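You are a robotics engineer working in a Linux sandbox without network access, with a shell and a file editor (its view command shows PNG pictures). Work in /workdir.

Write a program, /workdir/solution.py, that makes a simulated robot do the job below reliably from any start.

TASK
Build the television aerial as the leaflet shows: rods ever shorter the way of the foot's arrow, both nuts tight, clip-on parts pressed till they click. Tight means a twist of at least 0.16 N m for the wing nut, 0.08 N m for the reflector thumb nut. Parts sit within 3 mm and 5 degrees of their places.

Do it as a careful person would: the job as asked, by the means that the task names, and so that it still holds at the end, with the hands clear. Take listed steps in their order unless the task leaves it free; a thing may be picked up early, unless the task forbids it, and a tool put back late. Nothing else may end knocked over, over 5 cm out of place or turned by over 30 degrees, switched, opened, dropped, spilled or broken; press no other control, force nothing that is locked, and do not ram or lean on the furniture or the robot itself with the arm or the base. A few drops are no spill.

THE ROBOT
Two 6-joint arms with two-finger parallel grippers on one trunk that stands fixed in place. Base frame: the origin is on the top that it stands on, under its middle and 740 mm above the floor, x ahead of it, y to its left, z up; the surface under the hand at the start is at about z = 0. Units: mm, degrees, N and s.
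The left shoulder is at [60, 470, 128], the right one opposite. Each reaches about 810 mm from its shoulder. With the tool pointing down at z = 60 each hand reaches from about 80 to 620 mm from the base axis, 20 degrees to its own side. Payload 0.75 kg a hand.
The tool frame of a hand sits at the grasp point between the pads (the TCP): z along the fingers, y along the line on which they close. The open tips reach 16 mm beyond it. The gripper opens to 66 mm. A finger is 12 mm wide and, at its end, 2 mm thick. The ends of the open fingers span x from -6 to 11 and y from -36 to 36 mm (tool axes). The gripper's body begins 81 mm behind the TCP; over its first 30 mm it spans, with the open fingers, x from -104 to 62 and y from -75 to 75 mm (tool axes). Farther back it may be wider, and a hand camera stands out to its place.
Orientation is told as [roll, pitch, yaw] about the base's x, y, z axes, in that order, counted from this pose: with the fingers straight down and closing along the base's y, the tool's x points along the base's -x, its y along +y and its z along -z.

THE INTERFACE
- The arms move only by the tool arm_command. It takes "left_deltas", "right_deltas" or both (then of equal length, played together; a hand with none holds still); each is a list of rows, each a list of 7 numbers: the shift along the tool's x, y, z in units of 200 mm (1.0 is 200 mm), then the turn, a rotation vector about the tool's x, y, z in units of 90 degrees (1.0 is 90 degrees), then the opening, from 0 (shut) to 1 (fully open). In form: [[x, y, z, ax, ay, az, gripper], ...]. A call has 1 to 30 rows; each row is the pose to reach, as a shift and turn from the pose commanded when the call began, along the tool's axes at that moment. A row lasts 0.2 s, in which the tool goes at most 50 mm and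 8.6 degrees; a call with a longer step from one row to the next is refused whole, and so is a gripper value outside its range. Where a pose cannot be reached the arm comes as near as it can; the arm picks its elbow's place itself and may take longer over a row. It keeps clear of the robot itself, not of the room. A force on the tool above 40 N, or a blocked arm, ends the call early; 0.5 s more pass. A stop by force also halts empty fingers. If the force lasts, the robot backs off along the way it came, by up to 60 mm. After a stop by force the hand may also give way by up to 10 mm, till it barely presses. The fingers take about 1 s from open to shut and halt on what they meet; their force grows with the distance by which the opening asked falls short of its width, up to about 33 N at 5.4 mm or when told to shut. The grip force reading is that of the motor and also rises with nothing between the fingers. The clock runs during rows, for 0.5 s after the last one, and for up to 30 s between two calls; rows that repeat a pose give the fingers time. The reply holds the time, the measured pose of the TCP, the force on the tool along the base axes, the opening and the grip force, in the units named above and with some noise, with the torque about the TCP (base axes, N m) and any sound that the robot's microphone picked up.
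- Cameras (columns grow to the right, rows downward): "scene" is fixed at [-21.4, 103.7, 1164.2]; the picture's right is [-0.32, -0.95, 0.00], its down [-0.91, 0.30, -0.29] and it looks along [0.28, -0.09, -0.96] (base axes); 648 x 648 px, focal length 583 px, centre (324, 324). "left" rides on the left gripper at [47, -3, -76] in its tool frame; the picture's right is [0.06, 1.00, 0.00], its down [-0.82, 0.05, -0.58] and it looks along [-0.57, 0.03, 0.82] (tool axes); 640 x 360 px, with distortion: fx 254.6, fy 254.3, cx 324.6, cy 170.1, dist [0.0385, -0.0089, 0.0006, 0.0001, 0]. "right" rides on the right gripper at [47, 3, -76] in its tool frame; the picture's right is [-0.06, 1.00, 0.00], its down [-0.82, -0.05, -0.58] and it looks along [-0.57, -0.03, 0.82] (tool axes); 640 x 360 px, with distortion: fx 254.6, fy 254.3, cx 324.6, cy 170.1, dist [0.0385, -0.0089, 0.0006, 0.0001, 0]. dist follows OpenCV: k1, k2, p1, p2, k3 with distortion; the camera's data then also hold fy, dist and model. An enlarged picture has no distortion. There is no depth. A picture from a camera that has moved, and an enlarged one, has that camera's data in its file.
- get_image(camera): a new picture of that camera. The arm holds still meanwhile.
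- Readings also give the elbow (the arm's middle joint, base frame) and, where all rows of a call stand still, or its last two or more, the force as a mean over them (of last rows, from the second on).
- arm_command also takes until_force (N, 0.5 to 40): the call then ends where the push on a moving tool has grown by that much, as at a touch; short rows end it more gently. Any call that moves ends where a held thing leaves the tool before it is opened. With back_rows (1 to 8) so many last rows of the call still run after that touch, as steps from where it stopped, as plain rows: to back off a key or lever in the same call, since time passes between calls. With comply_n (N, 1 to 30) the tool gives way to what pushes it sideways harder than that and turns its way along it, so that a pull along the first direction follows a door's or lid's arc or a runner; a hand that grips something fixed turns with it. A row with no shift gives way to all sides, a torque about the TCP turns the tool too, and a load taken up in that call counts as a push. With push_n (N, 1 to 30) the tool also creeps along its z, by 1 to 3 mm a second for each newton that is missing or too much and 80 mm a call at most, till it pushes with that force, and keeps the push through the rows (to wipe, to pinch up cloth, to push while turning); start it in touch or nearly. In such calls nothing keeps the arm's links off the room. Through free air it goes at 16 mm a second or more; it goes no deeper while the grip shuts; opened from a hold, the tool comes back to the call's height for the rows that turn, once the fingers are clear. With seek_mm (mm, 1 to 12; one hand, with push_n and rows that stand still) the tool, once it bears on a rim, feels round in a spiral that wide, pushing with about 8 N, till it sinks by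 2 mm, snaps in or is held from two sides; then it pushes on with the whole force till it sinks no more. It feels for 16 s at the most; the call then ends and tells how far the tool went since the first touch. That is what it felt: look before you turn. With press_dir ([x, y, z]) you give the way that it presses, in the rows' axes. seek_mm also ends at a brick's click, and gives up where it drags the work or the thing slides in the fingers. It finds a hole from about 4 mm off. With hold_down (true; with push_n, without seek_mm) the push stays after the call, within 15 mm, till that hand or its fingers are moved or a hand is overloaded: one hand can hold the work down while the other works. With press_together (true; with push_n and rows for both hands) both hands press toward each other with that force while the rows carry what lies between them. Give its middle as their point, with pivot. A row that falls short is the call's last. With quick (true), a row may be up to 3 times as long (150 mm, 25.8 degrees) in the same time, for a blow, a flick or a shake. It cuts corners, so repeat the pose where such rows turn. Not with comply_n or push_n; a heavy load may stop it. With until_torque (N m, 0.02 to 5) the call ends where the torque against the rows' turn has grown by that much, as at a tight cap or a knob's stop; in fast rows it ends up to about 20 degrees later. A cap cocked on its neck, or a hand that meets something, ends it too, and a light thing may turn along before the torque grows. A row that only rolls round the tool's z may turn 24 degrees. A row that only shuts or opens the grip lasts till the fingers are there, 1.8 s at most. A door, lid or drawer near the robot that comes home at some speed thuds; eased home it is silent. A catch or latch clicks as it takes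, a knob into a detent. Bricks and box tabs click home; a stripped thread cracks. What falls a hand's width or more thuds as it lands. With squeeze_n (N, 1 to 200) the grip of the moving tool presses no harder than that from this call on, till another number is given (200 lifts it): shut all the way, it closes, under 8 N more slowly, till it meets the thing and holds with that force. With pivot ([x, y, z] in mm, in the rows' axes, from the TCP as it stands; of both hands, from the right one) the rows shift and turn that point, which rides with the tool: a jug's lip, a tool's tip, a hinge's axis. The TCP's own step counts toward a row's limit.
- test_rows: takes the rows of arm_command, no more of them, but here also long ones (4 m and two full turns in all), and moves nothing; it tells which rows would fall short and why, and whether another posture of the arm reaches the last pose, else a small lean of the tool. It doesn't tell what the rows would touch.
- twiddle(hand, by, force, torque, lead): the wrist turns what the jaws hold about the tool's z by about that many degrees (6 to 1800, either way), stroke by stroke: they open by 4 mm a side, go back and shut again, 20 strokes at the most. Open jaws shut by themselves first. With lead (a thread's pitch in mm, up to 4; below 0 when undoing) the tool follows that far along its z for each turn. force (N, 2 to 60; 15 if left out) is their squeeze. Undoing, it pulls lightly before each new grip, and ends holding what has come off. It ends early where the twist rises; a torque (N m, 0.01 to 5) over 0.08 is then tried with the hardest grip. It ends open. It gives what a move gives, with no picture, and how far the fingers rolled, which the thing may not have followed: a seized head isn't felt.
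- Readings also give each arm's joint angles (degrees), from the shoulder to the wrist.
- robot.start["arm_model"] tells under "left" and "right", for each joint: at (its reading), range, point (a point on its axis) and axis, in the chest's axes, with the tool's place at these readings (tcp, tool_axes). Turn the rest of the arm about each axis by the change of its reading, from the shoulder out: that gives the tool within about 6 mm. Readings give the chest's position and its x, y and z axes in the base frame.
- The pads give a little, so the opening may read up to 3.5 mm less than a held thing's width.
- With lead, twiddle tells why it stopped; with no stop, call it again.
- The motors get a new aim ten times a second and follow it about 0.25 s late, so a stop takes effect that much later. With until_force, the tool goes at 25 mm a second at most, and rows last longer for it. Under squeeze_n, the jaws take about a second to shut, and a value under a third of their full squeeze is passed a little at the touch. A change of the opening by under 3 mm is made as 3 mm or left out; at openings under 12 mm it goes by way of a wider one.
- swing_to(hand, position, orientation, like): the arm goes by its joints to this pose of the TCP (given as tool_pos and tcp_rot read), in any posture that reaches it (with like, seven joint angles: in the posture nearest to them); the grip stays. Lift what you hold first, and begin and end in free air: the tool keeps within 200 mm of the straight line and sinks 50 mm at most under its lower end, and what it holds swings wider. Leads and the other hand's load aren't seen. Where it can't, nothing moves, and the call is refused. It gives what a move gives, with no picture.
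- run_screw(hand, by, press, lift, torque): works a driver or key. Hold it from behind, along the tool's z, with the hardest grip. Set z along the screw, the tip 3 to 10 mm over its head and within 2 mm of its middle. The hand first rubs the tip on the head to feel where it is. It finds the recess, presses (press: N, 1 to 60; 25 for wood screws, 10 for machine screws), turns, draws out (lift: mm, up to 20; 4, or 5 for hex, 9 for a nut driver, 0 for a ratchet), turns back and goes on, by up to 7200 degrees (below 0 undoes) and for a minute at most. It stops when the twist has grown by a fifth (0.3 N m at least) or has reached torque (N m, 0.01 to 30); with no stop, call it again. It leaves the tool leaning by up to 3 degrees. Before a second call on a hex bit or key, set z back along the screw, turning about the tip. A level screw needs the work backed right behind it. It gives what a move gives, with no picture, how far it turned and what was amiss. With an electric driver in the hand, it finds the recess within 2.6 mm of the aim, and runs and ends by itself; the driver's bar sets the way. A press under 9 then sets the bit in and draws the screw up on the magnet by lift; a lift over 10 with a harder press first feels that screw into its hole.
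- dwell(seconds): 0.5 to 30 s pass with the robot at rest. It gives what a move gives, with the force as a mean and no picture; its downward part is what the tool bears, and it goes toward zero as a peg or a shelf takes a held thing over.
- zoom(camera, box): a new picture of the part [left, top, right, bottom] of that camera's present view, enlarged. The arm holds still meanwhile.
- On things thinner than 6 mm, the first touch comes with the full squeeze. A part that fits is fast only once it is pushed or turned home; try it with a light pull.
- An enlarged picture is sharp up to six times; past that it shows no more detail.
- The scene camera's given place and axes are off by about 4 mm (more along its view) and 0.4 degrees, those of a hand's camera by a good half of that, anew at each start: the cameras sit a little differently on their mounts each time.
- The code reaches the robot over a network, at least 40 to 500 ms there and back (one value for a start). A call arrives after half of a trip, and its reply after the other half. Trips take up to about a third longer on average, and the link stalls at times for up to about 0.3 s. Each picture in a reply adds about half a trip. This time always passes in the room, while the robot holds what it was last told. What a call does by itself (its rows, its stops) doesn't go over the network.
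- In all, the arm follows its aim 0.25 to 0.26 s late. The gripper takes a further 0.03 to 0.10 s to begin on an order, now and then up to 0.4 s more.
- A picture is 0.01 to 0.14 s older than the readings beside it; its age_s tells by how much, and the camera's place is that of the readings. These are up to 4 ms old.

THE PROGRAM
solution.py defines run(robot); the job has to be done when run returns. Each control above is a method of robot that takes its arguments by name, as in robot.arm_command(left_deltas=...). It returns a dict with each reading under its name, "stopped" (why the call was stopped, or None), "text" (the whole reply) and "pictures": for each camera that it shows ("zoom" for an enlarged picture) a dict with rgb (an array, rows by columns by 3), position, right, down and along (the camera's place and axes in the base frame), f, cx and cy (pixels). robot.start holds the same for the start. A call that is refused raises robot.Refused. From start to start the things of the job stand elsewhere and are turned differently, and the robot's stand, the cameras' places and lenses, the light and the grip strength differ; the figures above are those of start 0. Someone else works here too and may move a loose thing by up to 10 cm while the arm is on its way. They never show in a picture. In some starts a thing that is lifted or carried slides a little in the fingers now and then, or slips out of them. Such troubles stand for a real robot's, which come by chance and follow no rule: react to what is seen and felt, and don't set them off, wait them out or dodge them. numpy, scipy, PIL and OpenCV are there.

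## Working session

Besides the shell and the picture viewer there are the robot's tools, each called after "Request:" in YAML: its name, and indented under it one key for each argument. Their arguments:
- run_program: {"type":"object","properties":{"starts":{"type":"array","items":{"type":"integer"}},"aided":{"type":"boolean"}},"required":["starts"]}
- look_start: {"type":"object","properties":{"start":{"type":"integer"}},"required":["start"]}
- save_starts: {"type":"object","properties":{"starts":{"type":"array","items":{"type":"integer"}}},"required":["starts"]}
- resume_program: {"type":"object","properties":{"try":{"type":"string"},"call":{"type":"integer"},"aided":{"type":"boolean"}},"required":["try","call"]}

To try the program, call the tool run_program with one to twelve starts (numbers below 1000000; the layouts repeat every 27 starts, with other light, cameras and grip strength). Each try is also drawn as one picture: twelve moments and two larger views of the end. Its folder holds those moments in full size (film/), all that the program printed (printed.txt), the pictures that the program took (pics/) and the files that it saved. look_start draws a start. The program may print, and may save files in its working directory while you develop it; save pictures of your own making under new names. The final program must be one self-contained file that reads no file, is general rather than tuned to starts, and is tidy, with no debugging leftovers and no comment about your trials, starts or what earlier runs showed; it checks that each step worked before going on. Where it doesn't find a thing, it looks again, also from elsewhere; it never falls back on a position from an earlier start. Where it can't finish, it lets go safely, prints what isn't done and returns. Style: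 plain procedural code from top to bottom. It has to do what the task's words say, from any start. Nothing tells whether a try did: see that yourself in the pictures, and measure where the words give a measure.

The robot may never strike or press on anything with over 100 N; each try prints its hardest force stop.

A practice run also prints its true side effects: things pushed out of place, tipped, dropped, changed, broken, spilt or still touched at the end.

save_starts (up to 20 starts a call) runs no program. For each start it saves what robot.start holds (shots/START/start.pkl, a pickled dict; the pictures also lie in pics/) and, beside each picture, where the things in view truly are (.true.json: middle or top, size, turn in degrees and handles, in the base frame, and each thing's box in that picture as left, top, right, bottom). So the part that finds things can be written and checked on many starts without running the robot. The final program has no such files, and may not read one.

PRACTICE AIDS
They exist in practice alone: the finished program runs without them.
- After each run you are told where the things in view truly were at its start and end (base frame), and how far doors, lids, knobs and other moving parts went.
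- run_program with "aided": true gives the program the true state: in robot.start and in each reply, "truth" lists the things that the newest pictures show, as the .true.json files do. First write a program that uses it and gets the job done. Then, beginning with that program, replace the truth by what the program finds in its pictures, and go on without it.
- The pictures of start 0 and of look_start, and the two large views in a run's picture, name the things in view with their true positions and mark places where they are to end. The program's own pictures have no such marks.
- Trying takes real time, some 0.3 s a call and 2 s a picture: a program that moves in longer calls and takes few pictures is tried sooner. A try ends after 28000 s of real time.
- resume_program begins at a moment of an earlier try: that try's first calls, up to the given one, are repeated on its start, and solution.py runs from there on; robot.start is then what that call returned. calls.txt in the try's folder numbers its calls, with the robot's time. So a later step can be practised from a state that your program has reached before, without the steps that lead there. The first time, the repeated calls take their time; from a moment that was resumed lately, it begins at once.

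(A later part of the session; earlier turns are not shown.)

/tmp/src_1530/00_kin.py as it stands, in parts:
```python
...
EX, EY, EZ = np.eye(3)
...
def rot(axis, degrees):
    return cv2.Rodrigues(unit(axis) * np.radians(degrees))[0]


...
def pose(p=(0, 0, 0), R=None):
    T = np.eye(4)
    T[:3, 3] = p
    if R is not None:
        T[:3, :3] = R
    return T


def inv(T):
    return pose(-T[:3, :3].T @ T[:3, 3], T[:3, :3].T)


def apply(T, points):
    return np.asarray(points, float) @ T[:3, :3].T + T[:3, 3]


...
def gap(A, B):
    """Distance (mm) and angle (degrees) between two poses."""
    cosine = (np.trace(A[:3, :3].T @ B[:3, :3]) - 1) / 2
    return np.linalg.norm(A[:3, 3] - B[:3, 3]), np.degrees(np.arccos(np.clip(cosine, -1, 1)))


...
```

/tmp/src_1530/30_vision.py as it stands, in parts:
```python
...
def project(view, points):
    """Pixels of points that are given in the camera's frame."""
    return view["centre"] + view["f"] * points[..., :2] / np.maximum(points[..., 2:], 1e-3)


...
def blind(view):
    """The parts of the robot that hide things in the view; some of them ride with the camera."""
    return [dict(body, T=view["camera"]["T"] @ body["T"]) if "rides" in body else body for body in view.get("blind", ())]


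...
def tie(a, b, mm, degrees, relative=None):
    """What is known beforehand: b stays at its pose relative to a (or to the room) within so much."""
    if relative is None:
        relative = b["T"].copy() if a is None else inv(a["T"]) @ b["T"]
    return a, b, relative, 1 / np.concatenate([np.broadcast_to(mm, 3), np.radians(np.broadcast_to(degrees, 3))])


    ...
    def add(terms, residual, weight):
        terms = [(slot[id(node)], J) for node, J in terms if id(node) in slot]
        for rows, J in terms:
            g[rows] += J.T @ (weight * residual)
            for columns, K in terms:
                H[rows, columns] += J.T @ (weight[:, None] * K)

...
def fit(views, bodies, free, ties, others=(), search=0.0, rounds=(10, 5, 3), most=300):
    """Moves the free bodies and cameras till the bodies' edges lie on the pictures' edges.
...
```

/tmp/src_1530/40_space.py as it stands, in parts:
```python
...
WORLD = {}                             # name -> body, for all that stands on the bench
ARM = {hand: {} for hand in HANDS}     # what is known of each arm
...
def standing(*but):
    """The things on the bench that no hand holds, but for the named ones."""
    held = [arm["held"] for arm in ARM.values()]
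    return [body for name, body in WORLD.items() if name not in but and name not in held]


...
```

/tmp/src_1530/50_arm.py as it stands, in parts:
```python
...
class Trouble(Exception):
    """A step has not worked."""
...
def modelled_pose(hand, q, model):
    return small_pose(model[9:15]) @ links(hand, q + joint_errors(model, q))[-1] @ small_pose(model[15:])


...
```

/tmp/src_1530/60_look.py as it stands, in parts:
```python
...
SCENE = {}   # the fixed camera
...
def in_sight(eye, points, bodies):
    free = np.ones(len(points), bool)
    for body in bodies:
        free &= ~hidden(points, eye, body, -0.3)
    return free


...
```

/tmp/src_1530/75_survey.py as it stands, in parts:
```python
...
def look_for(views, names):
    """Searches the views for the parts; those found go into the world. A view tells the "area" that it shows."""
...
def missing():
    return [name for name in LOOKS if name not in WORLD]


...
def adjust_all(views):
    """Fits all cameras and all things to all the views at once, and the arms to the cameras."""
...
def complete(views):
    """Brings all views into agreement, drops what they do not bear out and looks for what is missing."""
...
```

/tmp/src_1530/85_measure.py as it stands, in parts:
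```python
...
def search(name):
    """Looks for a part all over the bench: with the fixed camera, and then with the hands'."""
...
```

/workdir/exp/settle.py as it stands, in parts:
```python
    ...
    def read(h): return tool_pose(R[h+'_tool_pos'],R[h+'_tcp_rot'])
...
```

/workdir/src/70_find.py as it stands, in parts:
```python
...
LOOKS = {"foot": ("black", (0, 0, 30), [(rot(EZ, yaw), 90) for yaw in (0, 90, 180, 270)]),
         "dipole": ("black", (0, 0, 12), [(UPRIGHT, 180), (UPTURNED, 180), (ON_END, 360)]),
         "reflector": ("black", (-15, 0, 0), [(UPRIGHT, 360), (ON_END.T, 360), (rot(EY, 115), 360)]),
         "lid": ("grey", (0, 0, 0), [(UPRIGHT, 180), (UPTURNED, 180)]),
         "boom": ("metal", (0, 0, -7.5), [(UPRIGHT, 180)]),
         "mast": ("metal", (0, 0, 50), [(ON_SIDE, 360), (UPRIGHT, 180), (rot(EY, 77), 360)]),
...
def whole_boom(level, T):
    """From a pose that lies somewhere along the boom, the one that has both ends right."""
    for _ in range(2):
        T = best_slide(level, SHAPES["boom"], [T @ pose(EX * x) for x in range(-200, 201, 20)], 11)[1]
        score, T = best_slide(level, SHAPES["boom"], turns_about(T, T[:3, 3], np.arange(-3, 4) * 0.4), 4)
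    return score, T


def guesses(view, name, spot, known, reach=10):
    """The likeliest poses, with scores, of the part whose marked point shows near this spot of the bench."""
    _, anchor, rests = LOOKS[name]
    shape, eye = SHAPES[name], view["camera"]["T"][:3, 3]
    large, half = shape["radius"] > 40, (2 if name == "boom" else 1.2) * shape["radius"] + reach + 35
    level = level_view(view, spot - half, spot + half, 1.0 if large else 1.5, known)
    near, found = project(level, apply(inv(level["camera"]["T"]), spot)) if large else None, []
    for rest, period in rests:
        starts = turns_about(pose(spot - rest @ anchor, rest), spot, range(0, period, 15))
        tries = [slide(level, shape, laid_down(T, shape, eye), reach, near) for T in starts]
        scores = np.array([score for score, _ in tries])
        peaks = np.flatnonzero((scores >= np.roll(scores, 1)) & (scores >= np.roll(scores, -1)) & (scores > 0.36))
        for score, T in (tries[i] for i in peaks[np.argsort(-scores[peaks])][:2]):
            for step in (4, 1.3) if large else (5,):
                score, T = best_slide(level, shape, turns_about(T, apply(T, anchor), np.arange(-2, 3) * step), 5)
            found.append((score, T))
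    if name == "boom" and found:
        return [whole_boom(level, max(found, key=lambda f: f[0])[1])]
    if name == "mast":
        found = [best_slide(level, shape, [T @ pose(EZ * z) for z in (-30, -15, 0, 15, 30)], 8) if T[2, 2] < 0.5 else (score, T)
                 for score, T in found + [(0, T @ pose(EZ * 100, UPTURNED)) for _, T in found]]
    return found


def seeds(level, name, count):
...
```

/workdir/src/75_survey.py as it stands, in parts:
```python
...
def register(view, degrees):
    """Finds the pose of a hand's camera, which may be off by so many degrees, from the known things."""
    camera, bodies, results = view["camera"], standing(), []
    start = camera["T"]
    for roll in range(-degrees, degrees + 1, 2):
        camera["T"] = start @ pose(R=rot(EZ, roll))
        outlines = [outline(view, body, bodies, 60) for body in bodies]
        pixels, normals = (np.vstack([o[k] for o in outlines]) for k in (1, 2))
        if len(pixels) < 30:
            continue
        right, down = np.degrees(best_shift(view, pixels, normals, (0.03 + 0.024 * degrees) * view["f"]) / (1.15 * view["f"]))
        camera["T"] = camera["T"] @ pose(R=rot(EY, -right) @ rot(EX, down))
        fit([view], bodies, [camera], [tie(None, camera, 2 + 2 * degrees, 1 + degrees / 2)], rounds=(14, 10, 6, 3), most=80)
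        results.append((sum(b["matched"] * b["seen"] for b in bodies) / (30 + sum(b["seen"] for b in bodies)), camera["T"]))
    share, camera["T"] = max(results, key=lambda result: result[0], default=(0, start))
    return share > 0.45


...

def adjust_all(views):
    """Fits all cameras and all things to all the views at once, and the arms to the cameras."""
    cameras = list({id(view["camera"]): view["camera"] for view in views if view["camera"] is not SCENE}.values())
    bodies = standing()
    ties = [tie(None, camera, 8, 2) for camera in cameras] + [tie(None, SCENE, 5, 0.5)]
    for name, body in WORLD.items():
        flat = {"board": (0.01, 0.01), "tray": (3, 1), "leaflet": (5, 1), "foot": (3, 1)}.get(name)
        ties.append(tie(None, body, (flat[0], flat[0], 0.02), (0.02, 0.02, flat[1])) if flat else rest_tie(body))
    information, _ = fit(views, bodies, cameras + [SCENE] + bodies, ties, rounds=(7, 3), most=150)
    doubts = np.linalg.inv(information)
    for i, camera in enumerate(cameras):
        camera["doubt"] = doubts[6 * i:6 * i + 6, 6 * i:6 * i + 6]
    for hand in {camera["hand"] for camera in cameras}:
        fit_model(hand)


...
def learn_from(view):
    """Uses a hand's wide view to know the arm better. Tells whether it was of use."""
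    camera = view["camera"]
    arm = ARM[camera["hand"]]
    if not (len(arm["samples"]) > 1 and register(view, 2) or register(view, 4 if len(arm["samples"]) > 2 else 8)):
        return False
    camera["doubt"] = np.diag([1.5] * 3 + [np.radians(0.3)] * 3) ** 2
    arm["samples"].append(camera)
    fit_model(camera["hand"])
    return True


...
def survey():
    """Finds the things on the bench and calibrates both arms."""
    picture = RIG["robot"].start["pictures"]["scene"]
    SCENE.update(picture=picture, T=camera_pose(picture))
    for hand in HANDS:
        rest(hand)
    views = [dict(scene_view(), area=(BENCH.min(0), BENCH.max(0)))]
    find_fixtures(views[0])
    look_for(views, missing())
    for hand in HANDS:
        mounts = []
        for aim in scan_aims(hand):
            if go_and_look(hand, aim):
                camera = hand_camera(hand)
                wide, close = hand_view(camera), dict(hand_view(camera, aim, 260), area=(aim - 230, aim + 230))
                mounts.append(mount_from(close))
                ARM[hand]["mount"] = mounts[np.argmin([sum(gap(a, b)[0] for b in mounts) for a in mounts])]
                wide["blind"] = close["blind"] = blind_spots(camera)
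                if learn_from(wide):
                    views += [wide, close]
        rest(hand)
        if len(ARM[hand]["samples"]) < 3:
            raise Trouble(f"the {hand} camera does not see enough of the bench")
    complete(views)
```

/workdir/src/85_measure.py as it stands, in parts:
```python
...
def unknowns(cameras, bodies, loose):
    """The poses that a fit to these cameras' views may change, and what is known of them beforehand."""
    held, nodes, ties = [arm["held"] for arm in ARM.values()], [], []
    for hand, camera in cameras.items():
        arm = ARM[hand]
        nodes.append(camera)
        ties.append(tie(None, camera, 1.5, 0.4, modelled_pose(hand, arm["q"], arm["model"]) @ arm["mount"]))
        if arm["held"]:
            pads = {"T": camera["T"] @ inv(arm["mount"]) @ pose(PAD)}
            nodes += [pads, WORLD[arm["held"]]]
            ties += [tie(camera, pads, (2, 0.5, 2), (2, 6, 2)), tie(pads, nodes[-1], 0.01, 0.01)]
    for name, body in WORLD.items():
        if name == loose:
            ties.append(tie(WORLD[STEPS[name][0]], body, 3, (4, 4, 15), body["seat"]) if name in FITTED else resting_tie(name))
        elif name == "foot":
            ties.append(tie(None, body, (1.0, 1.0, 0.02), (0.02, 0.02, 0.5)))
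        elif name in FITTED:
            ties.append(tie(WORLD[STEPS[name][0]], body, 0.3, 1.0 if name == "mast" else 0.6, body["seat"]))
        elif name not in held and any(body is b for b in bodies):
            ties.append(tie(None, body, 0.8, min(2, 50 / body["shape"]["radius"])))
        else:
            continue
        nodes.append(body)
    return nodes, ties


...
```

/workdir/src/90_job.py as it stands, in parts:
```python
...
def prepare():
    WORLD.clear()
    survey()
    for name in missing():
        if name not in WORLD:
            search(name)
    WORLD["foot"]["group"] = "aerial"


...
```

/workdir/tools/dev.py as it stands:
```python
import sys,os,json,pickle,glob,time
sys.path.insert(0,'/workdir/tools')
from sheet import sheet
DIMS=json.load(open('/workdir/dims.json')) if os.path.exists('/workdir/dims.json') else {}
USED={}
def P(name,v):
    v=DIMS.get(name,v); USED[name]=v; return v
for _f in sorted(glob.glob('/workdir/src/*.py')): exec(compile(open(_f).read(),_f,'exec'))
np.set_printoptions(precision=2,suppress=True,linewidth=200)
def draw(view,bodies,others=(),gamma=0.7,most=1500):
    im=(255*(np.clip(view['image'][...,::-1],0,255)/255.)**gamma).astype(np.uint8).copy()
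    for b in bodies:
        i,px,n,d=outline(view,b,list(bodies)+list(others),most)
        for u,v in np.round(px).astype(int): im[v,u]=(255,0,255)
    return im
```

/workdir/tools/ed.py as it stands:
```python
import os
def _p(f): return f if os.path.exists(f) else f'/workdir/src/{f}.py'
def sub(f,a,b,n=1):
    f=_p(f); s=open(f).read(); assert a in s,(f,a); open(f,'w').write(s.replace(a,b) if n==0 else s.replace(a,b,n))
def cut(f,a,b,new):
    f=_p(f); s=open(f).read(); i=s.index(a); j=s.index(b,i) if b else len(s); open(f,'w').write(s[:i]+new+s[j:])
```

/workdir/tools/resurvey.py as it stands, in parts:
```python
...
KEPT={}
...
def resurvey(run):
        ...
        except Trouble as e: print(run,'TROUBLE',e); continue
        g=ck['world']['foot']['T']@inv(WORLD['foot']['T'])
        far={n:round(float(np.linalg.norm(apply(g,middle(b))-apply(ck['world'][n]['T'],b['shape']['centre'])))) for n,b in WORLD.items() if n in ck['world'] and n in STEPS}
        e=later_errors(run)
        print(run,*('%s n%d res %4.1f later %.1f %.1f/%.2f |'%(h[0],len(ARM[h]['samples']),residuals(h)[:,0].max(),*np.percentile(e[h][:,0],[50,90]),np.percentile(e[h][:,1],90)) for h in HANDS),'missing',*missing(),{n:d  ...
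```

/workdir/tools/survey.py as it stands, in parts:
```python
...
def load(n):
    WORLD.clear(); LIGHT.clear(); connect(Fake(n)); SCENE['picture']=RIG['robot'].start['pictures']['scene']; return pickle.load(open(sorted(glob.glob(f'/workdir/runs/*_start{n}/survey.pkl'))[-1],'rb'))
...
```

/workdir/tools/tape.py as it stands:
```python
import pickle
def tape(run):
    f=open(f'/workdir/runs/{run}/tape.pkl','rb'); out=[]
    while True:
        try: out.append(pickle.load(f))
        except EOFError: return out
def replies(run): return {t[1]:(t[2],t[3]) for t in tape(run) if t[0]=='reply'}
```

View /workdir/pics/m.png

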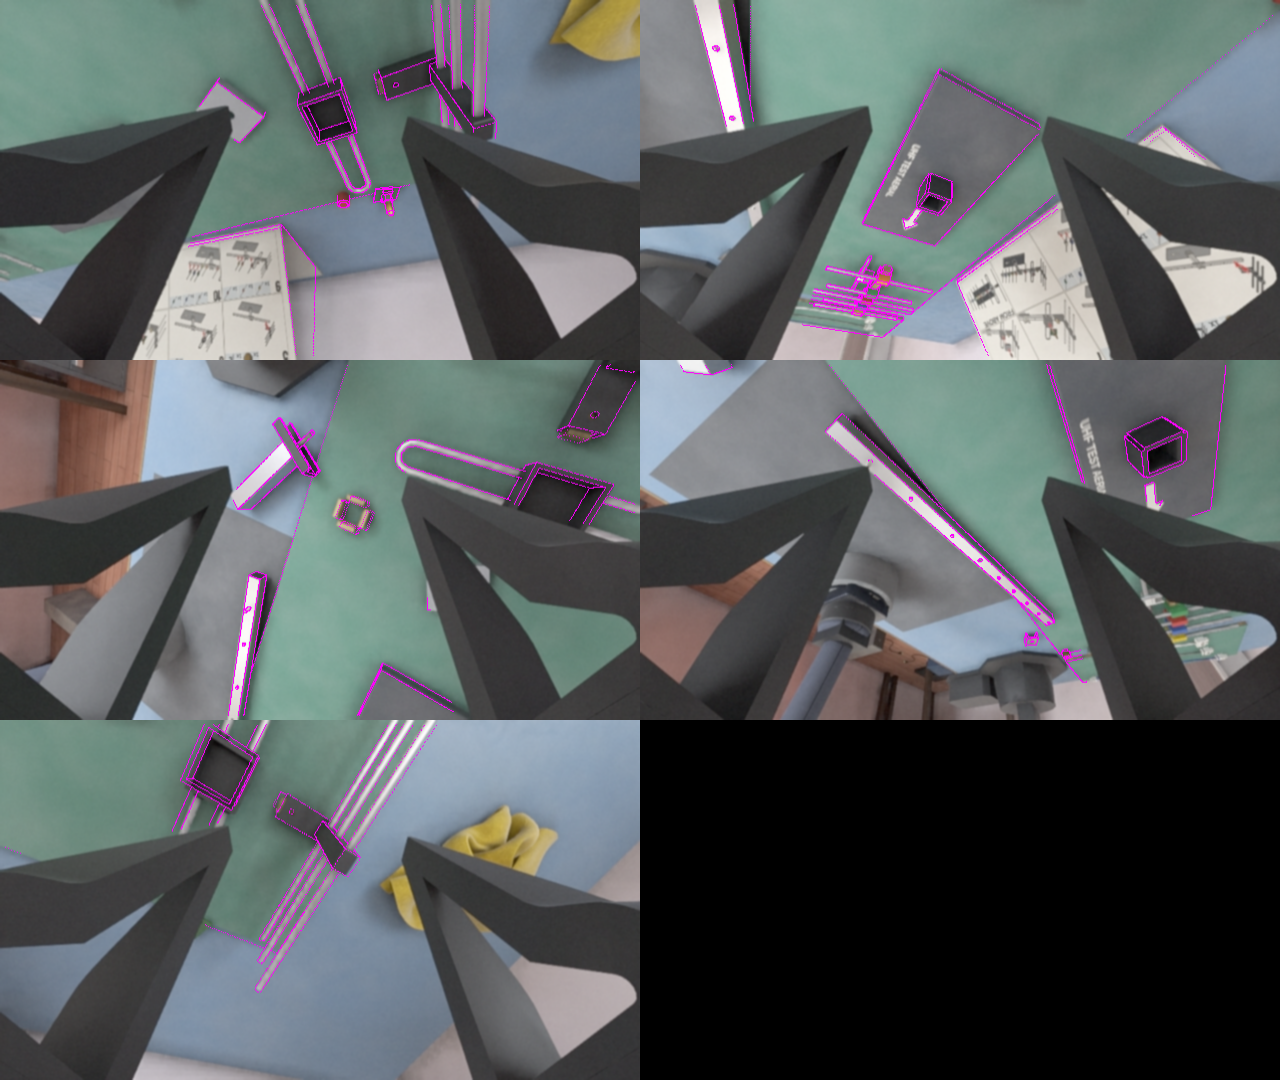

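```bash
cd /workdir; python - <<'E'
import sys; sys.path.insert(0,'/workdir/tools')
from replay import *
out=[]
for f in sorted(glob.glob('/workdir/runs/0*/ck_survey.pkl')):
    try: T=pickle.load(open(f,'rb'))['world']['foot']['T']
    except Exception as e: continue
    y=np.degrees(np.arctan2(T[1,0],T[0,0]))
    if abs(y+90)>3: print(f,round(y))
    out.append(y)
print(len(out))
ys=set()
for f in glob.glob('/workdir/shots/*/pics/000_scene.true.json'):
    for t in json.load(open(f))['things']:
        if 'foot' in t['name']: ys.add((t['name'],round(t['yaw'])))
print(ys)
E
ls runs/043_start16/film | tail -3
```

```text
/workdir/runs/043_start14/ck_survey.pkl 90
/workdir/runs/043_start16/ck_survey.pkl 90
77
{('aerial foot', -90)}
09_1752s.png
10_2158s.png
11_2533s.png
```

View /workdir/runs/043_start16/film.png

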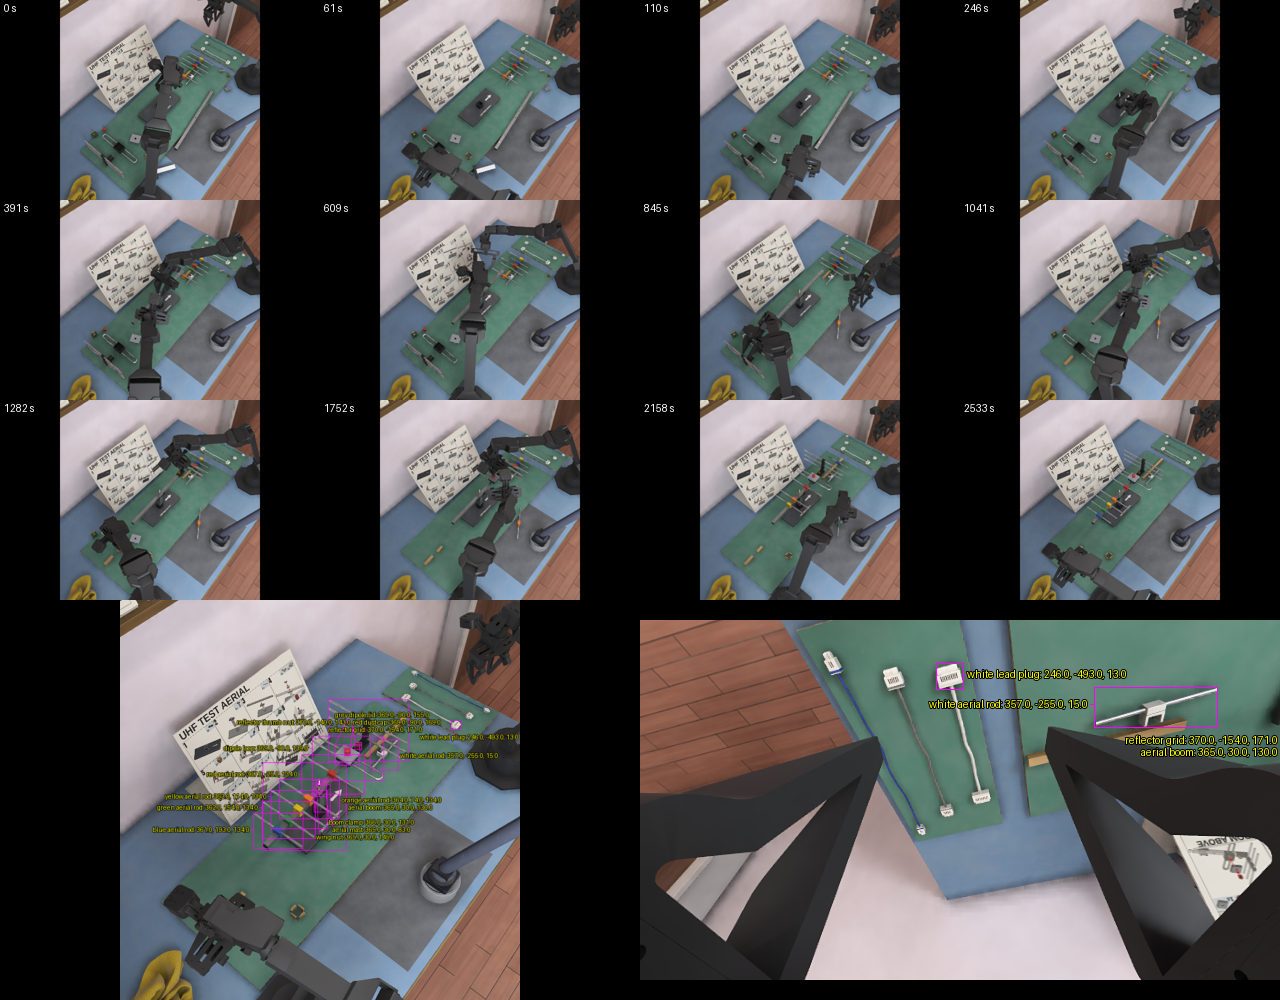

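```bash
cd /workdir; python - <<'E'
import sys; sys.path.insert(0,'tools')
from ed import *
sub('75_survey','''        fit([view], bodies, [camera], [tie(None, camera, 2 + 2 * degrees, 1 + degrees / 2)], rounds=(14, 10, 6, 3), most=80)
        results.append((sum(b["matched"] * b["seen"] for b in bodies) / (30 + sum(b["seen"] for b in bodies)), camera["T"]))
    share, camera["T"] = max(results, key=lambda result: result[0], default=(0, start))
    return share > 0.45
''','''        ties = [tie(None, camera, 1.5 * degrees, degrees / 2, start)]
        information, _ = fit([view], bodies, [camera], ties, rounds=(14, 10, 6, 3), most=80)
        share = sum(b["matched"] * b["seen"] for b in bodies) / (30 + sum(b["seen"] for b in bodies))
        results.append((share, camera["T"], np.linalg.inv(information) + np.diag([1.5] * 3 + [np.radians(0.3)] * 3) ** 2))
    share, camera["T"], camera["doubt"] = max(results, key=lambda result: result[0], default=(0, start, None))
    return share > 0.45


def expected(camera):
    """Where a hand's camera stands, going by the arm's joints."""
    arm = ARM[camera["hand"]]
    return modelled_pose(camera["hand"], camera["q"], arm["model"]) @ arm["mount"]
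''')
sub('75_survey','''    camera["doubt"] = np.diag([1.5] * 3 + [np.radians(0.3)] * 3) ** 2
''','')
sub('75_survey','''    ties = [tie(None, camera, 8, 2) for camera in cameras] + [tie(None, SCENE, 5, 0.5)]
''','''    for camera in cameras:
        if gap(camera["T"], expected(camera))[0] > 4:
            camera["T"] = expected(camera)
    ties = [tie(None, camera, P('adj_mm', 2.0), P('adj_deg', 0.5), expected(camera)) for camera in cameras] + [tie(None, SCENE, 5, 0.5)]
''')
sub('75_survey','''    adjust_all(views)
    for name in LOOKS:
        if name in WORLD and WORLD[name]["matched"] < 0.62:
            del WORLD[name]
    if missing():
        look_for(views, missing())
    adjust_all(views)
''','''    for _ in range(2):
        adjust_all(views)
        for name in LOOKS:
            if name in WORLD and WORLD[name]["matched"] < 0.62:
                del WORLD[name]
        if missing():
            look_for(views, missing())
    adjust_all(views)


def arrow_shows(views, T):
    """How much brighter than its plate the foot is where it has its arrow, if it lies at T."""
    points, ratios = apply(T, np.array([(x, y, 10.2) for y in (0, 18) for x in (56, 65, 74, 83, 89)])), []
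    for view in views:
        local = apply(inv(view["camera"]["T"]), points)
        pixels = np.int32(project(view, local))
        seen = np.all((pixels > 0) & (pixels < view["size"]), 1) & in_sight(view["camera"]["T"][:3, 3], points, standing() + blind(view))
        bright = np.zeros(len(points))
        bright[seen] = view["image"][pixels[seen, 1], pixels[seen, 0]].mean(1) + 12
        ratios += [on / beside for on, beside in bright.reshape(2, -1).T if on and beside]
    return np.median(ratios or [1])


def heed_arrow(views):
    """Makes sure which way round the foot lies."""
    foot = WORLD["foot"]
    foot["T"] = max(foot["T"], foot["T"] @ pose(R=rot(EZ, 180)), key=lambda T: arrow_shows(views, T))
    if arrow_shows(views, foot["T"]) < 1.25:
        raise Trouble("the foot's arrow is not to be seen")
''')
sub('75_survey','''            raise Trouble(f"the {hand} camera does not see enough of the bench")
    complete(views)''','''            raise Trouble(f"the {hand} camera does not see enough of the bench")
    complete(views)
    if "foot" not in WORLD:
        raise Trouble("the foot is not to be found")
    heed_arrow(views)
    WORLD["foot"]["group"] = "aerial"''')
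sub('90_job','''            search(name)
    WORLD["foot"]["group"] = "aerial"
''','''            search(name)
''')
sub('85_measure','''tie(None, camera, 1.5, 0.4, modelled_pose(hand, arm["q"], arm["model"]) @ arm["mount"]))''','''tie(None, camera, 1.5, 0.4, expected(camera)))''')
s=open('tools/resurvey.py').read()
s=s.replace("'missing',*missing()","'arrow %.2f/%.2f'%tuple(arrow_shows(KEPT['views'],WORLD['foot']['T']@pose(R=rot(EZ,a))) for a in(0,180)),'missing',*missing()")
s=s.replace("        g=ck['world']['foot']['T']@inv(WORLD['foot']['T'])\n","        g=min((ck['world']['foot']['T']@pose(R=rot(EZ,a))@inv(WORLD['foot']['T']) for a in (0,180)),key=lambda g:gap(g,np.eye(4))[1])\n")
open('tools/resurvey.py','w').write(s)
E
grep -n "samples" src/*.py | cut -c1-140; cat /tmp/R.txt | xargs -n 9 -P 2 python tools/resurvey.py 2>&1 | sort | cut -c1-200 > /tmp/rs2.txt; cat /tmp/rs2.txt
```

```text
src/10_solids.py:72:    """Joins solids and marks and samples their edges; seams in a flush face are no edges."""
src/30_vision.py:48:    """The body's visible edge samples: their indices, pixels, normals in the picture and depths."""
src/30_vision.py:125:    """The shift of up to reach pixels that lays the samples on edges best."""
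src/50_arm.py:72:                   bias=np.zeros(6), samples=[])
src/75_survey.py:73:    qs = np.array([camera["q"] for camera in arm["samples"]])
src/75_survey.py:74:    seen = np.array([inv(camera["T"]) for camera in arm["samples"]])
src/75_survey.py:76:    weights = np.array([np.linalg.inv(np.linalg.cholesky(camera["doubt"] + slack)) for camera in arm["samples"]])
src/75_survey.py:143:    if not (len(arm["samples"]) > 1 and register(view, 2) or register(view, 4 if len(arm["samples"]) > 2 else 8)):
src/75_survey.py:145:    arm["samples"].append(camera)
src/75_survey.py:179:        if len(ARM[hand]["samples"]) < 3:
043_start14 TROUBLE the foot's arrow is not to be seen
043_start16 TROUBLE the foot's arrow is not to be seen
043_start19 TROUBLE the foot's arrow is not to be seen
043_start2 TROUBLE the foot's arrow is not to be seen
043_start44 TROUBLE the foot's arrow is not to be seen
044_start30 TROUBLE the foot's arrow is not to be seen
044_start36 TROUBLE the foot's arrow is not to be seen
044_start38 TROUBLE the foot's arrow is not to be seen
044_start43 TROUBLE the foot's arrow is not to be seen
044_start67 TROUBLE the foot's arrow is not to be seen
044_start71 TROUBLE the foot's arrow is not to be seen
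046_start29 TROUBLE the foot's arrow is not to be seen
046_start34 TROUBLE the foot's arrow is not to be seen
046_start41 TROUBLE the foot's arrow is not to be seen
046_start46 TROUBLE the foot's arrow is not to be seen
046_start59 TROUBLE the foot's arrow is not to be seen
046_start63 TROUBLE the foot's arrow is not to be seen
046_start98 TROUBLE the foot's arrow is not to be seen
```

```bash
cd /workdir; cat > /tmp/s4.py <<'E'
import sys; sys.path.insert(0,'tools')
from resurvey import *
try: resurvey('046_start29')
except Trouble as e: print(e)
T=WORLD['foot']['T']; print(T)
points=apply(T, np.array([(x, y, 10.2) for y in (0, 18) for x in (56, 65, 74, 83, 89)]))
for view in KEPT['views'][:6]:
    local = apply(inv(view["camera"]["T"]), points); pixels = np.int32(project(view, local))
    ins=np.all((pixels > 0) & (pixels < view["size"]), 1)
    print(ins*1, in_sight(view["camera"]["T"][:3, 3], points, standing())*1,in_sight(view["camera"]["T"][:3, 3], points, blind(view))*1, view['image'][pixels[ins,1],pixels[ins,0]].mean(1).round())
E
python /tmp/s4.py; grep -n "def standing" -A5 src/*.py
```

```text
the foot's arrow is not to be seen
[[  0.     1.     0.   364.62]
 [ -1.     0.     0.    36.48]
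 [  0.    -0.     1.     8.  ]
 [  0.     0.     0.     1.  ]]
[1 1 1 1 1 1 1 1 1 1] [0 0 0 0 0 0 0 0 0 0] [1 1 1 1 1 1 1 1 1 1] [253. 254. 255. 254. 254.  95. 101. 103.  99.  99.]
[1 1 1 1 1 1 1 1 1 1] [0 0 0 0 0 0 0 0 0 0] [0 0 0 0 0 0 0 0 0 0] [29. 30. 29. 29. 28. 30. 30. 30. 27. 30.]
[0 0 0 0 0 0 0 0 0 0] [0 0 0 0 0 0 0 0 0 0] [0 0 0 0 0 0 0 0 0 0] []
[0 0 0 0 0 0 0 0 0 0] [0 0 0 0 0 0 0 0 0 0] [1 1 1 1 1 1 1 1 1 1] []
[0 0 0 0 0 0 0 0 0 0] [0 0 0 0 0 0 0 0 0 0] [1 1 1 1 1 1 1 1 1 1] []
[1 0 0 0 0 0 0 0 0 0] [0 0 0 0 0 0 0 0 0 0] [1 1 1 1 1 1 1 1 1 1] [148.]
src/40_space.py:52:def standing(*but):
src/40_space.py-53-    """The things on the bench that no hand holds, but for the named ones."""
src/40_space.py-54-    held = [arm["held"] for arm in ARM.values()]
src/40_space.py-55-    return [body for name, body in WORLD.items() if name not in but and name not in held]
src/40_space.py-56-
src/40_space.py-57-
```

```bash
cd /workdir; grep -o '"\(foot_t\|ar[0-3]\)": [0-9.]*' dims.json; python - <<'E'
import sys; sys.path.insert(0,'tools')
from ed import *
sub('75_survey','''np.array([(x, y, 10.2) for y in (0, 18) for x in (56, 65, 74, 83, 89)])''','''np.array([(x, y, 13.0) for y in (0, 18) for x in (56, 65, 74, 83, 89)])''')
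E
cat /tmp/R.txt | xargs -n 9 -P 2 python tools/resurvey.py 2>&1 | sort | cut -c1-200 > /tmp/rs2.txt; cat /tmp/rs2.txt
```

```text
"foot_t": 11.7
"ar0": 50
"ar1": 80
"ar2": 11
"ar3": 100
043_start14 l n5 res  0.5 later 1.3 2.3/0.53 | r n5 res  2.1 later 1.8 3.0/0.52 | arrow 2.38/1.01 missing 
043_start16 l n5 res  3.5 later 2.2 3.4/0.66 | r n5 res  1.2 later 1.6 2.7/0.55 | arrow 2.52/1.01 missing 
043_start19 l n5 res  1.7 later 1.4 2.6/0.48 | r n5 res  1.6 later 1.2 2.2/0.60 | arrow 2.41/1.00 missing 
043_start2 l n5 res  0.9 later 1.9 3.4/0.53 | r n5 res  1.6 later 1.6 3.4/0.56 | arrow 2.46/1.00 missing 
043_start44 l n5 res  1.3 later 1.9 2.9/0.99 | r n5 res  3.2 later 1.8 2.5/0.49 | arrow 2.42/1.00 missing wing nut 
044_start30 l n5 res  1.9 later 1.5 3.0/0.65 | r n5 res  1.0 later 1.0 2.0/0.40 | arrow 2.45/1.00 missing clamp 
044_start36 l n5 res  0.8 later 1.6 3.1/0.74 | r n5 res  0.7 later 1.2 2.1/0.60 | arrow 2.47/1.02 missing 
044_start38 l n5 res  0.9 later 1.3 2.6/0.47 | r n5 res  0.6 later 1.8 2.9/0.55 | arrow 2.42/0.98 missing 
044_start43 l n5 res  4.8 later 2.3 4.2/0.62 | r n5 res  1.3 later 1.8 3.3/0.55 | arrow 2.39/0.99 missing balun wing nut cap {'reflector': 9, 'mast': 17}
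044_start67 l n5 res  2.1 later 1.4 2.3/0.42 | r n5 res  1.5 later 1.5 2.5/0.35 | arrow 2.36/1.01 missing clamp 
044_start71 l n5 res  1.5 later 1.7 3.1/0.52 | r n5 res  2.4 later 2.2 3.7/0.59 | arrow 2.48/1.01 missing 
046_start29 l n5 res  1.7 later 1.4 3.0/0.44 | r n5 res  1.4 later 1.6 2.9/0.45 | arrow 2.43/1.00 missing 
046_start34 l n5 res  1.9 later 1.3 2.6/0.42 | r n5 res  1.3 later 1.2 2.0/0.51 | arrow 2.37/0.99 missing 
046_start41 l n5 res  0.6 later 1.6 2.0/0.38 | r n5 res  1.5 later 1.4 2.1/0.65 | arrow 2.45/0.99 missing 
046_start46 l n5 res  1.6 later 1.3 2.4/0.41 | r n5 res  2.0 later 1.5 2.8/0.53 | arrow 2.38/1.01 missing {'clamp': 231}
046_start59 l n4 res  1.6 later 5.3 11.7/1.50 | r n5 res  2.5 later 4.1 5.5/1.26 | arrow 2.38/1.02 missing reflector cap {'dipole': 10, 'mast': 16, 'thumb nut': 8}
046_start63 l n5 res  0.9 later 1.4 3.6/0.65 | r n5 res  0.9 later 1.3 2.4/0.57 | arrow 2.42/1.00 missing {'clamp': 650}
046_start98 l n5 res  0.9 later 1.7 3.1/0.78 | r n5 res  1.6 later 1.8 3.8/0.84 | arrow 2.48/1.00 missing 
```

```bash
cd /workdir; cat tools/lg.sh; grep -n "FAILED" runs/046_start63/log.txt runs/046_start98/log.txt | cut -c1-150; grep -n "clamp" runs/046_start98/log.txt | grep -v "offset\|SEAT" | cut -c1-190 | head -60
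```

```text
#!/bin/bash
# lg.sh run from [to]: compact log
awk -v a=${2:-0} -v b=${3:-999999} '{ if (match($0,/^\[[0-9]+\]/)) n=substr($0,2,RLENGTH-2)+0; if (n>=a && n<=b) print }' /workdir/runs/$1/log.txt | grep -v "${X:-test_rows}" | grep -v "! [a-z_]* {.stops so far" | sed -E 's/(board|leaflet|tray):[0-9.x]+ //g; s/ +/ /g' | cut -c1-${W:-170}
runs/046_start63/log.txt:99:[230] FAILED clamp the clamp is not in the fingers
runs/046_start98/log.txt:120:[222] FAILED clamp the clamp is not to be found
runs/046_start98/log.txt:215:[378] FAILED wing nut the right arm was stopped: stopped in row 14 (right hand): the held thing left the tool; the comman
runs/046_start98/log.txt:277:[547] FAILED wing nut the wing nut is not tight
72:[164] > do_step clamp 0
73:[164] > inspect clamp
74:[168]   observe Q0.45 45/36/37/37 right d[0.22 1.34 1.01]/0.4 clamp:0.45x498 moved [-5.21 -3.75 12.31]/2.6
75:[168]   recognise clamp {'score': 0.89, 'support': 0.5, 'colour': 0.76, 'shown': 1.0} off [ 7.8 86.6]
76:[168]   observe Q0.47 47/43/44/43 right d[-0.08  0.14 -0.91]/0.1 clamp:0.47x642 moved [-0.33  0.07  0.06]/0.6
78:[168] > inspect clamp
79:[172]   observe Q0.42 40/42/34/41 right d[-1.69 -0.49  0.99]/0.5 clamp:0.42x528 moved [ 1.62 -0.15  0.5 ]/5.8
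80:[172]   recognise clamp {'score': 0.88, 'support': 0.45, 'colour': 0.76, 'shown': 1.0} off [1.2 2.3]
81:[172]   observe Q0.45 40/45/39/45 right d[-0.07 -0.02 -0.01]/0.0 clamp:0.45x518 moved [ 0.35 -0.39  0.78]/3.5
83:[172] > inspect clamp
84:[177]   observe Q0.31 28/22/26/31 right d[ 1.61 -1.06 -0.52]/1.1 clamp:0.31x926 moved [ 9.71 10.86 -1.58]/8.3
85:[177]   recognise clamp {'score': 0.64, 'support': 0.28, 'colour': 0.63, 'shown': 1.0} off [ 16.8 166.5]
86:[177]   observe Q0.31 31/23/31/24 right d[-0.1   0.12  1.05]/0.3 clamp:0.31x540 moved [-0.12 -0.68 -0.77]/5.3
88:[177] > inspect clamp
89:[181]   observe Q0.41 41/39/41/37 right d[ 0.01 -0.74 -0.35]/0.6 clamp:0.41x542 moved [1.1  0.29 1.68]/6.0
90:[181]   recognise clamp {'score': 0.76, 'support': 0.5, 'colour': 0.64, 'shown': 1.0} off [  6.9 114.8]
91:[181]   observe Q0.59 58/59/58/59 right d[-0.83  2.69  1.87]/0.2 clamp:0.59x886 moved [-1.04  1.24 -0.21]/1.9
93:[181] > search clamp
94:[194] > inspect clamp
95:[199]   observe Q0.51 45/51/40/50 left d[-0.14  0.91 -0.18]/0.3 clamp:0.51x794 moved [-6.21  3.86 -0.28]/10.4
96:[199]   recognise clamp {'score': 0.76, 'support': 0.37, 'colour': 0.68, 'shown': 1.0} off [ 4.8 78.4]
97:[199]   observe Q0.36 35/33/37/36 left d[ 0.03 -0.16  0.24]/0.1 clamp:0.36x628 moved [-2.32  0.03  0.51]/10.9
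99:[199] > inspect clamp
100:[203]   observe Q0.47 29/47/30/39 left d[-0.23  0.59  2.08]/0.5 clamp:0.47x886 moved [-3.47  0.55  2.31]/14.5
101:[203]   recognise clamp {'score': 0.76, 'support': 0.32, 'colour': 0.82, 'shown': 1.0} off [ 3.1 13.7]
102:[203]   observe Q0.48 44/48/45/42 left d[0.02 0.07 0.04]/0.0 clamp:0.48x758 moved [-6.38 -1.66 -0.3 ]/30.6
104:[203] > inspect clamp
105:[207]   observe Q0.31 17/23/31/28 left d[-0.87  1.49 -0.83]/0.3 clamp:0.31x702 moved [-0.88  2.4  -0.18]/3.1
106:[207]   recognise clamp {'score': 0.69, 'support': 0.36, 'colour': 0.79, 'shown': 1.0} off [0.9 7.6]
107:[207]   observe Q0.22 19/18/18/22 left d[-0.16 -0.18 -1.35]/0.2 clamp:0.22x580 moved [8.56 8.95 7.21]/5.6
109:[207] > inspect clamp
110:[212]   observe Q0.40 31/16/13/40 left d[-0.09  1.3   0.85]/0.2 clamp:0.40x724 moved [ 3.67 -0.33  6.46]/5.8
111:[212]   recognise clamp {'score': 0.53, 'support': 0.08, 'colour': 0.8, 'shown': 1.0} off [24.  73.9]
112:[212]   observe Q0.15 11/15/11/12 left d[-0.25 -0.15  0.15]/0.1 clamp:0.15x648 moved [ 1.62 -2.14 -0.59]/8.6
114:[212] > found_on_aerial clamp
115:[222]   observe Q0.36 38/36/29/31 left d[-0.63  0.33  0.52]/0.5 right d[0.96 0.47 0.83]/0.5 foot:0.70x889 boom:0.63x653 mast:0.69x494 clamp:0.36x630 moved [-2.26 -0.03  7.49]/6.8
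116:[222]   observe Q0.38 40/38/39/38 left d[ 0.03 -0.17  0.04]/0.1 right d[ 0.74  0.23 -0.04]/0.0 foot:0.71x885 boom:0.64x673 mast:0.70x529 clamp:0.38x573 moved [-5.65 -0.78  7.5 ]/3.7
119:[222] < do_step TROUBLE the clamp is not to be found
120:[222] FAILED clamp the clamp is not to be found
122:[222] > do_step clamp 1
125:[233] > inspect clamp
126:[237]   observe Q0.22 22/22/22/21 right d[ 0.71 -0.55 -0.99]/0.5 clamp:0.22x926 moved [-0.04 -0.53 -0.12]/2.0
127:[237]   recognise clamp {'score': 0.66, 'support': 0.25, 'colour': 0.73, 'shown': 1.0} off [ 6.2 84.2]
128:[237]   observe Q0.25 24/25/25/25 right d[ 0.01  0.01 -0.32]/0.1 clamp:0.25x632 moved [ 2.52  0.66 -1.94]/6.9
130:[237] > inspect clamp
131:[244]   observe Q0.42 42/40/40/41 left d[0.93 0.31 1.76]/0.9 clamp:0.42x798 moved [-0.69  1.92 -0.45]/2.0
132:[244]   recognise clamp {'score': 0.8, 'support': 0.42, 'colour': 0.78, 'shown': 1.0} off [0.6 2.1]
133:[244]   observe Q0.49 40/45/43/49 left d[-0.64 -0.03 -0.12]/0.2 clamp:0.49x820 moved [-11.46   9.21   1.06]/11.7
135:[244] > search clamp
136:[256] > inspect clamp
137:[260]   observe Q0.61 60/61/45/61 left d[-0.33  0.01  1.32]/0.3 clamp:0.61x676 moved [-1.66  3.39 -0.1 ]/11.9
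138:[260]   recognise clamp {'score': 0.87, 'support': 0.59, 'colour': 0.66, 'shown': 1.0} off [ 3.9 12.5]
139:[260]   observe Q0.63 63/58/63/48 left d[ 0.09  0.12 -0.08]/0.0 clamp:0.63x676 moved [ 0.37 -0.24 -0.85]/0.8
141:[260] > inspect clamp
142:[265]   observe Q0.53 22/53/35/53 left d[ 0.68 -0.08  0.83]/0.3 clamp:0.53x522 moved [ 2.8  -0.98  7.85]/32.2
143:[265]   recognise clamp {'score': 0.54, 'support': 0.11, 'colour': 0.77, 'shown': 1.0} off [13.  15.4]
144:[265]   observe Q0.23 9/22/9/23 left d[0.09 0.07 0.68]/0.2 clamp:0.23x738 moved [11.37 -0.45  7.33]/3.3
146:[265] > search clamp
148:[290] > inspect clamp
149:[295]   observe Q0.87  right d[-0.55  1.76  1.25]/1.1 clamp:0.87x644 moved [-0.19  3.68 -1.06]/15.1
```

```bash
cd /workdir; grep -n "clamp" runs/046_start63/log.txt | grep -v "offset\|SEAT" | cut -c1-190 | head -30
```

```text
72:[167] > do_step clamp 0
73:[167] > inspect clamp
74:[172]   observe Q0.13 1/9/1/13 left d[-1.01 -0.96  1.95]/0.2 clamp:0.13x798 moved [ 0.93  5.7  -0.8 ]/8.6
75:[172]   recognise clamp {'score': 0.67, 'support': 0.21, 'colour': 0.81, 'shown': 1.0} off [ 7.8 89. ]
76:[172]   observe Q0.16 15/16/16/14 left d[ 0.16  0.11 -0.19]/0.0 clamp:0.16x446 moved [-0.3   0.18  0.89]/5.1
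78:[172] > search clamp
80:[200] > inspect clamp
81:[206]   observe Q0.19 14/19/14/19 right d[ 0.23 -0.35  0.47]/0.1 clamp:0.19x930 moved [-0.13  1.7  -0.52]/5.0
82:[206]   recognise clamp {'score': 0.55, 'support': 0.07, 'colour': 0.87, 'shown': 1.0} off [13.5 96.6]
83:[206]   observe Q0.16 11/12/11/16 right d[-0.37 -0.52 -0.88]/0.1 clamp:0.16x506 moved [ 7.19 21.25 -0.16]/2.5
85:[206] > search clamp
86:[217] > inspect clamp
87:[221]   observe Q0.66 41/66/41/45 right d[-1.72 -0.98  1.42]/0.0 clamp:0.66x332 moved [-4.29 -2.65  0.36]/9.1
88:[221]   recognise clamp {'score': 0.67, 'support': 0.35, 'colour': 0.62, 'shown': 1.0} off [10.7 21. ]
89:[221]   observe Q0.43 37/43/38/43 right d[-0.17  0.1   0.04]/0.0 clamp:0.43x1000 moved [ 4.21 -1.28 -0.43]/12.4
91:[221] > plan clamp True
93:[221] > pick_up clamp right w22/34 at [ 440. -647.   26.] lean 52 up 0.2 out 40 q28
94:[226]   observe Q0.62 37/59/13/62 right d[-1.48 -0.39  3.12]/0.6 clamp:0.62x336 moved [ 4.44  4.83 -1.85]/17.4
97:[230] < pick_up TROUBLE the clamp is not in the fingers
98:[230] < do_step TROUBLE the clamp is not in the fingers
99:[230] FAILED clamp the clamp is not in the fingers
102:[232] > do_step clamp 1
105:[243] > inspect clamp
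106:[248]   observe Q0.55 50/54/40/55 right d[-0.9  -0.26 -0.22]/0.3 clamp:0.55x596 moved [ 3.07 -8.25  0.87]/10.3
107:[248]   recognise clamp {'score': 0.72, 'support': 0.41, 'colour': 0.62, 'shown': 1.0} off [11.  87.5]
108:[248]   observe Q0.44 37/37/37/44 right d[ 0.12 -0.38 -0.76]/0.2 clamp:0.44x636 moved [-1.87 -0.06 -0.51]/3.1
110:[248] > inspect clamp
111:[252]   observe Q0.53 48/53/49/53 right d[-0.34 -0.69  2.5 ]/0.5 clamp:0.53x542 moved [ 1.69  1.43 -0.67]/6.0
112:[252]   recognise clamp {'score': 0.92, 'support': 0.56, 'colour': 0.75, 'shown': 1.0} off [2.4 6.8]
113:[252]   observe Q0.54 54/49/51/50 right d[-0.    0.01  0.02]/0.0 clamp:0.54x542 moved [-0.02 -0.13  0.2 ]/0.8
```

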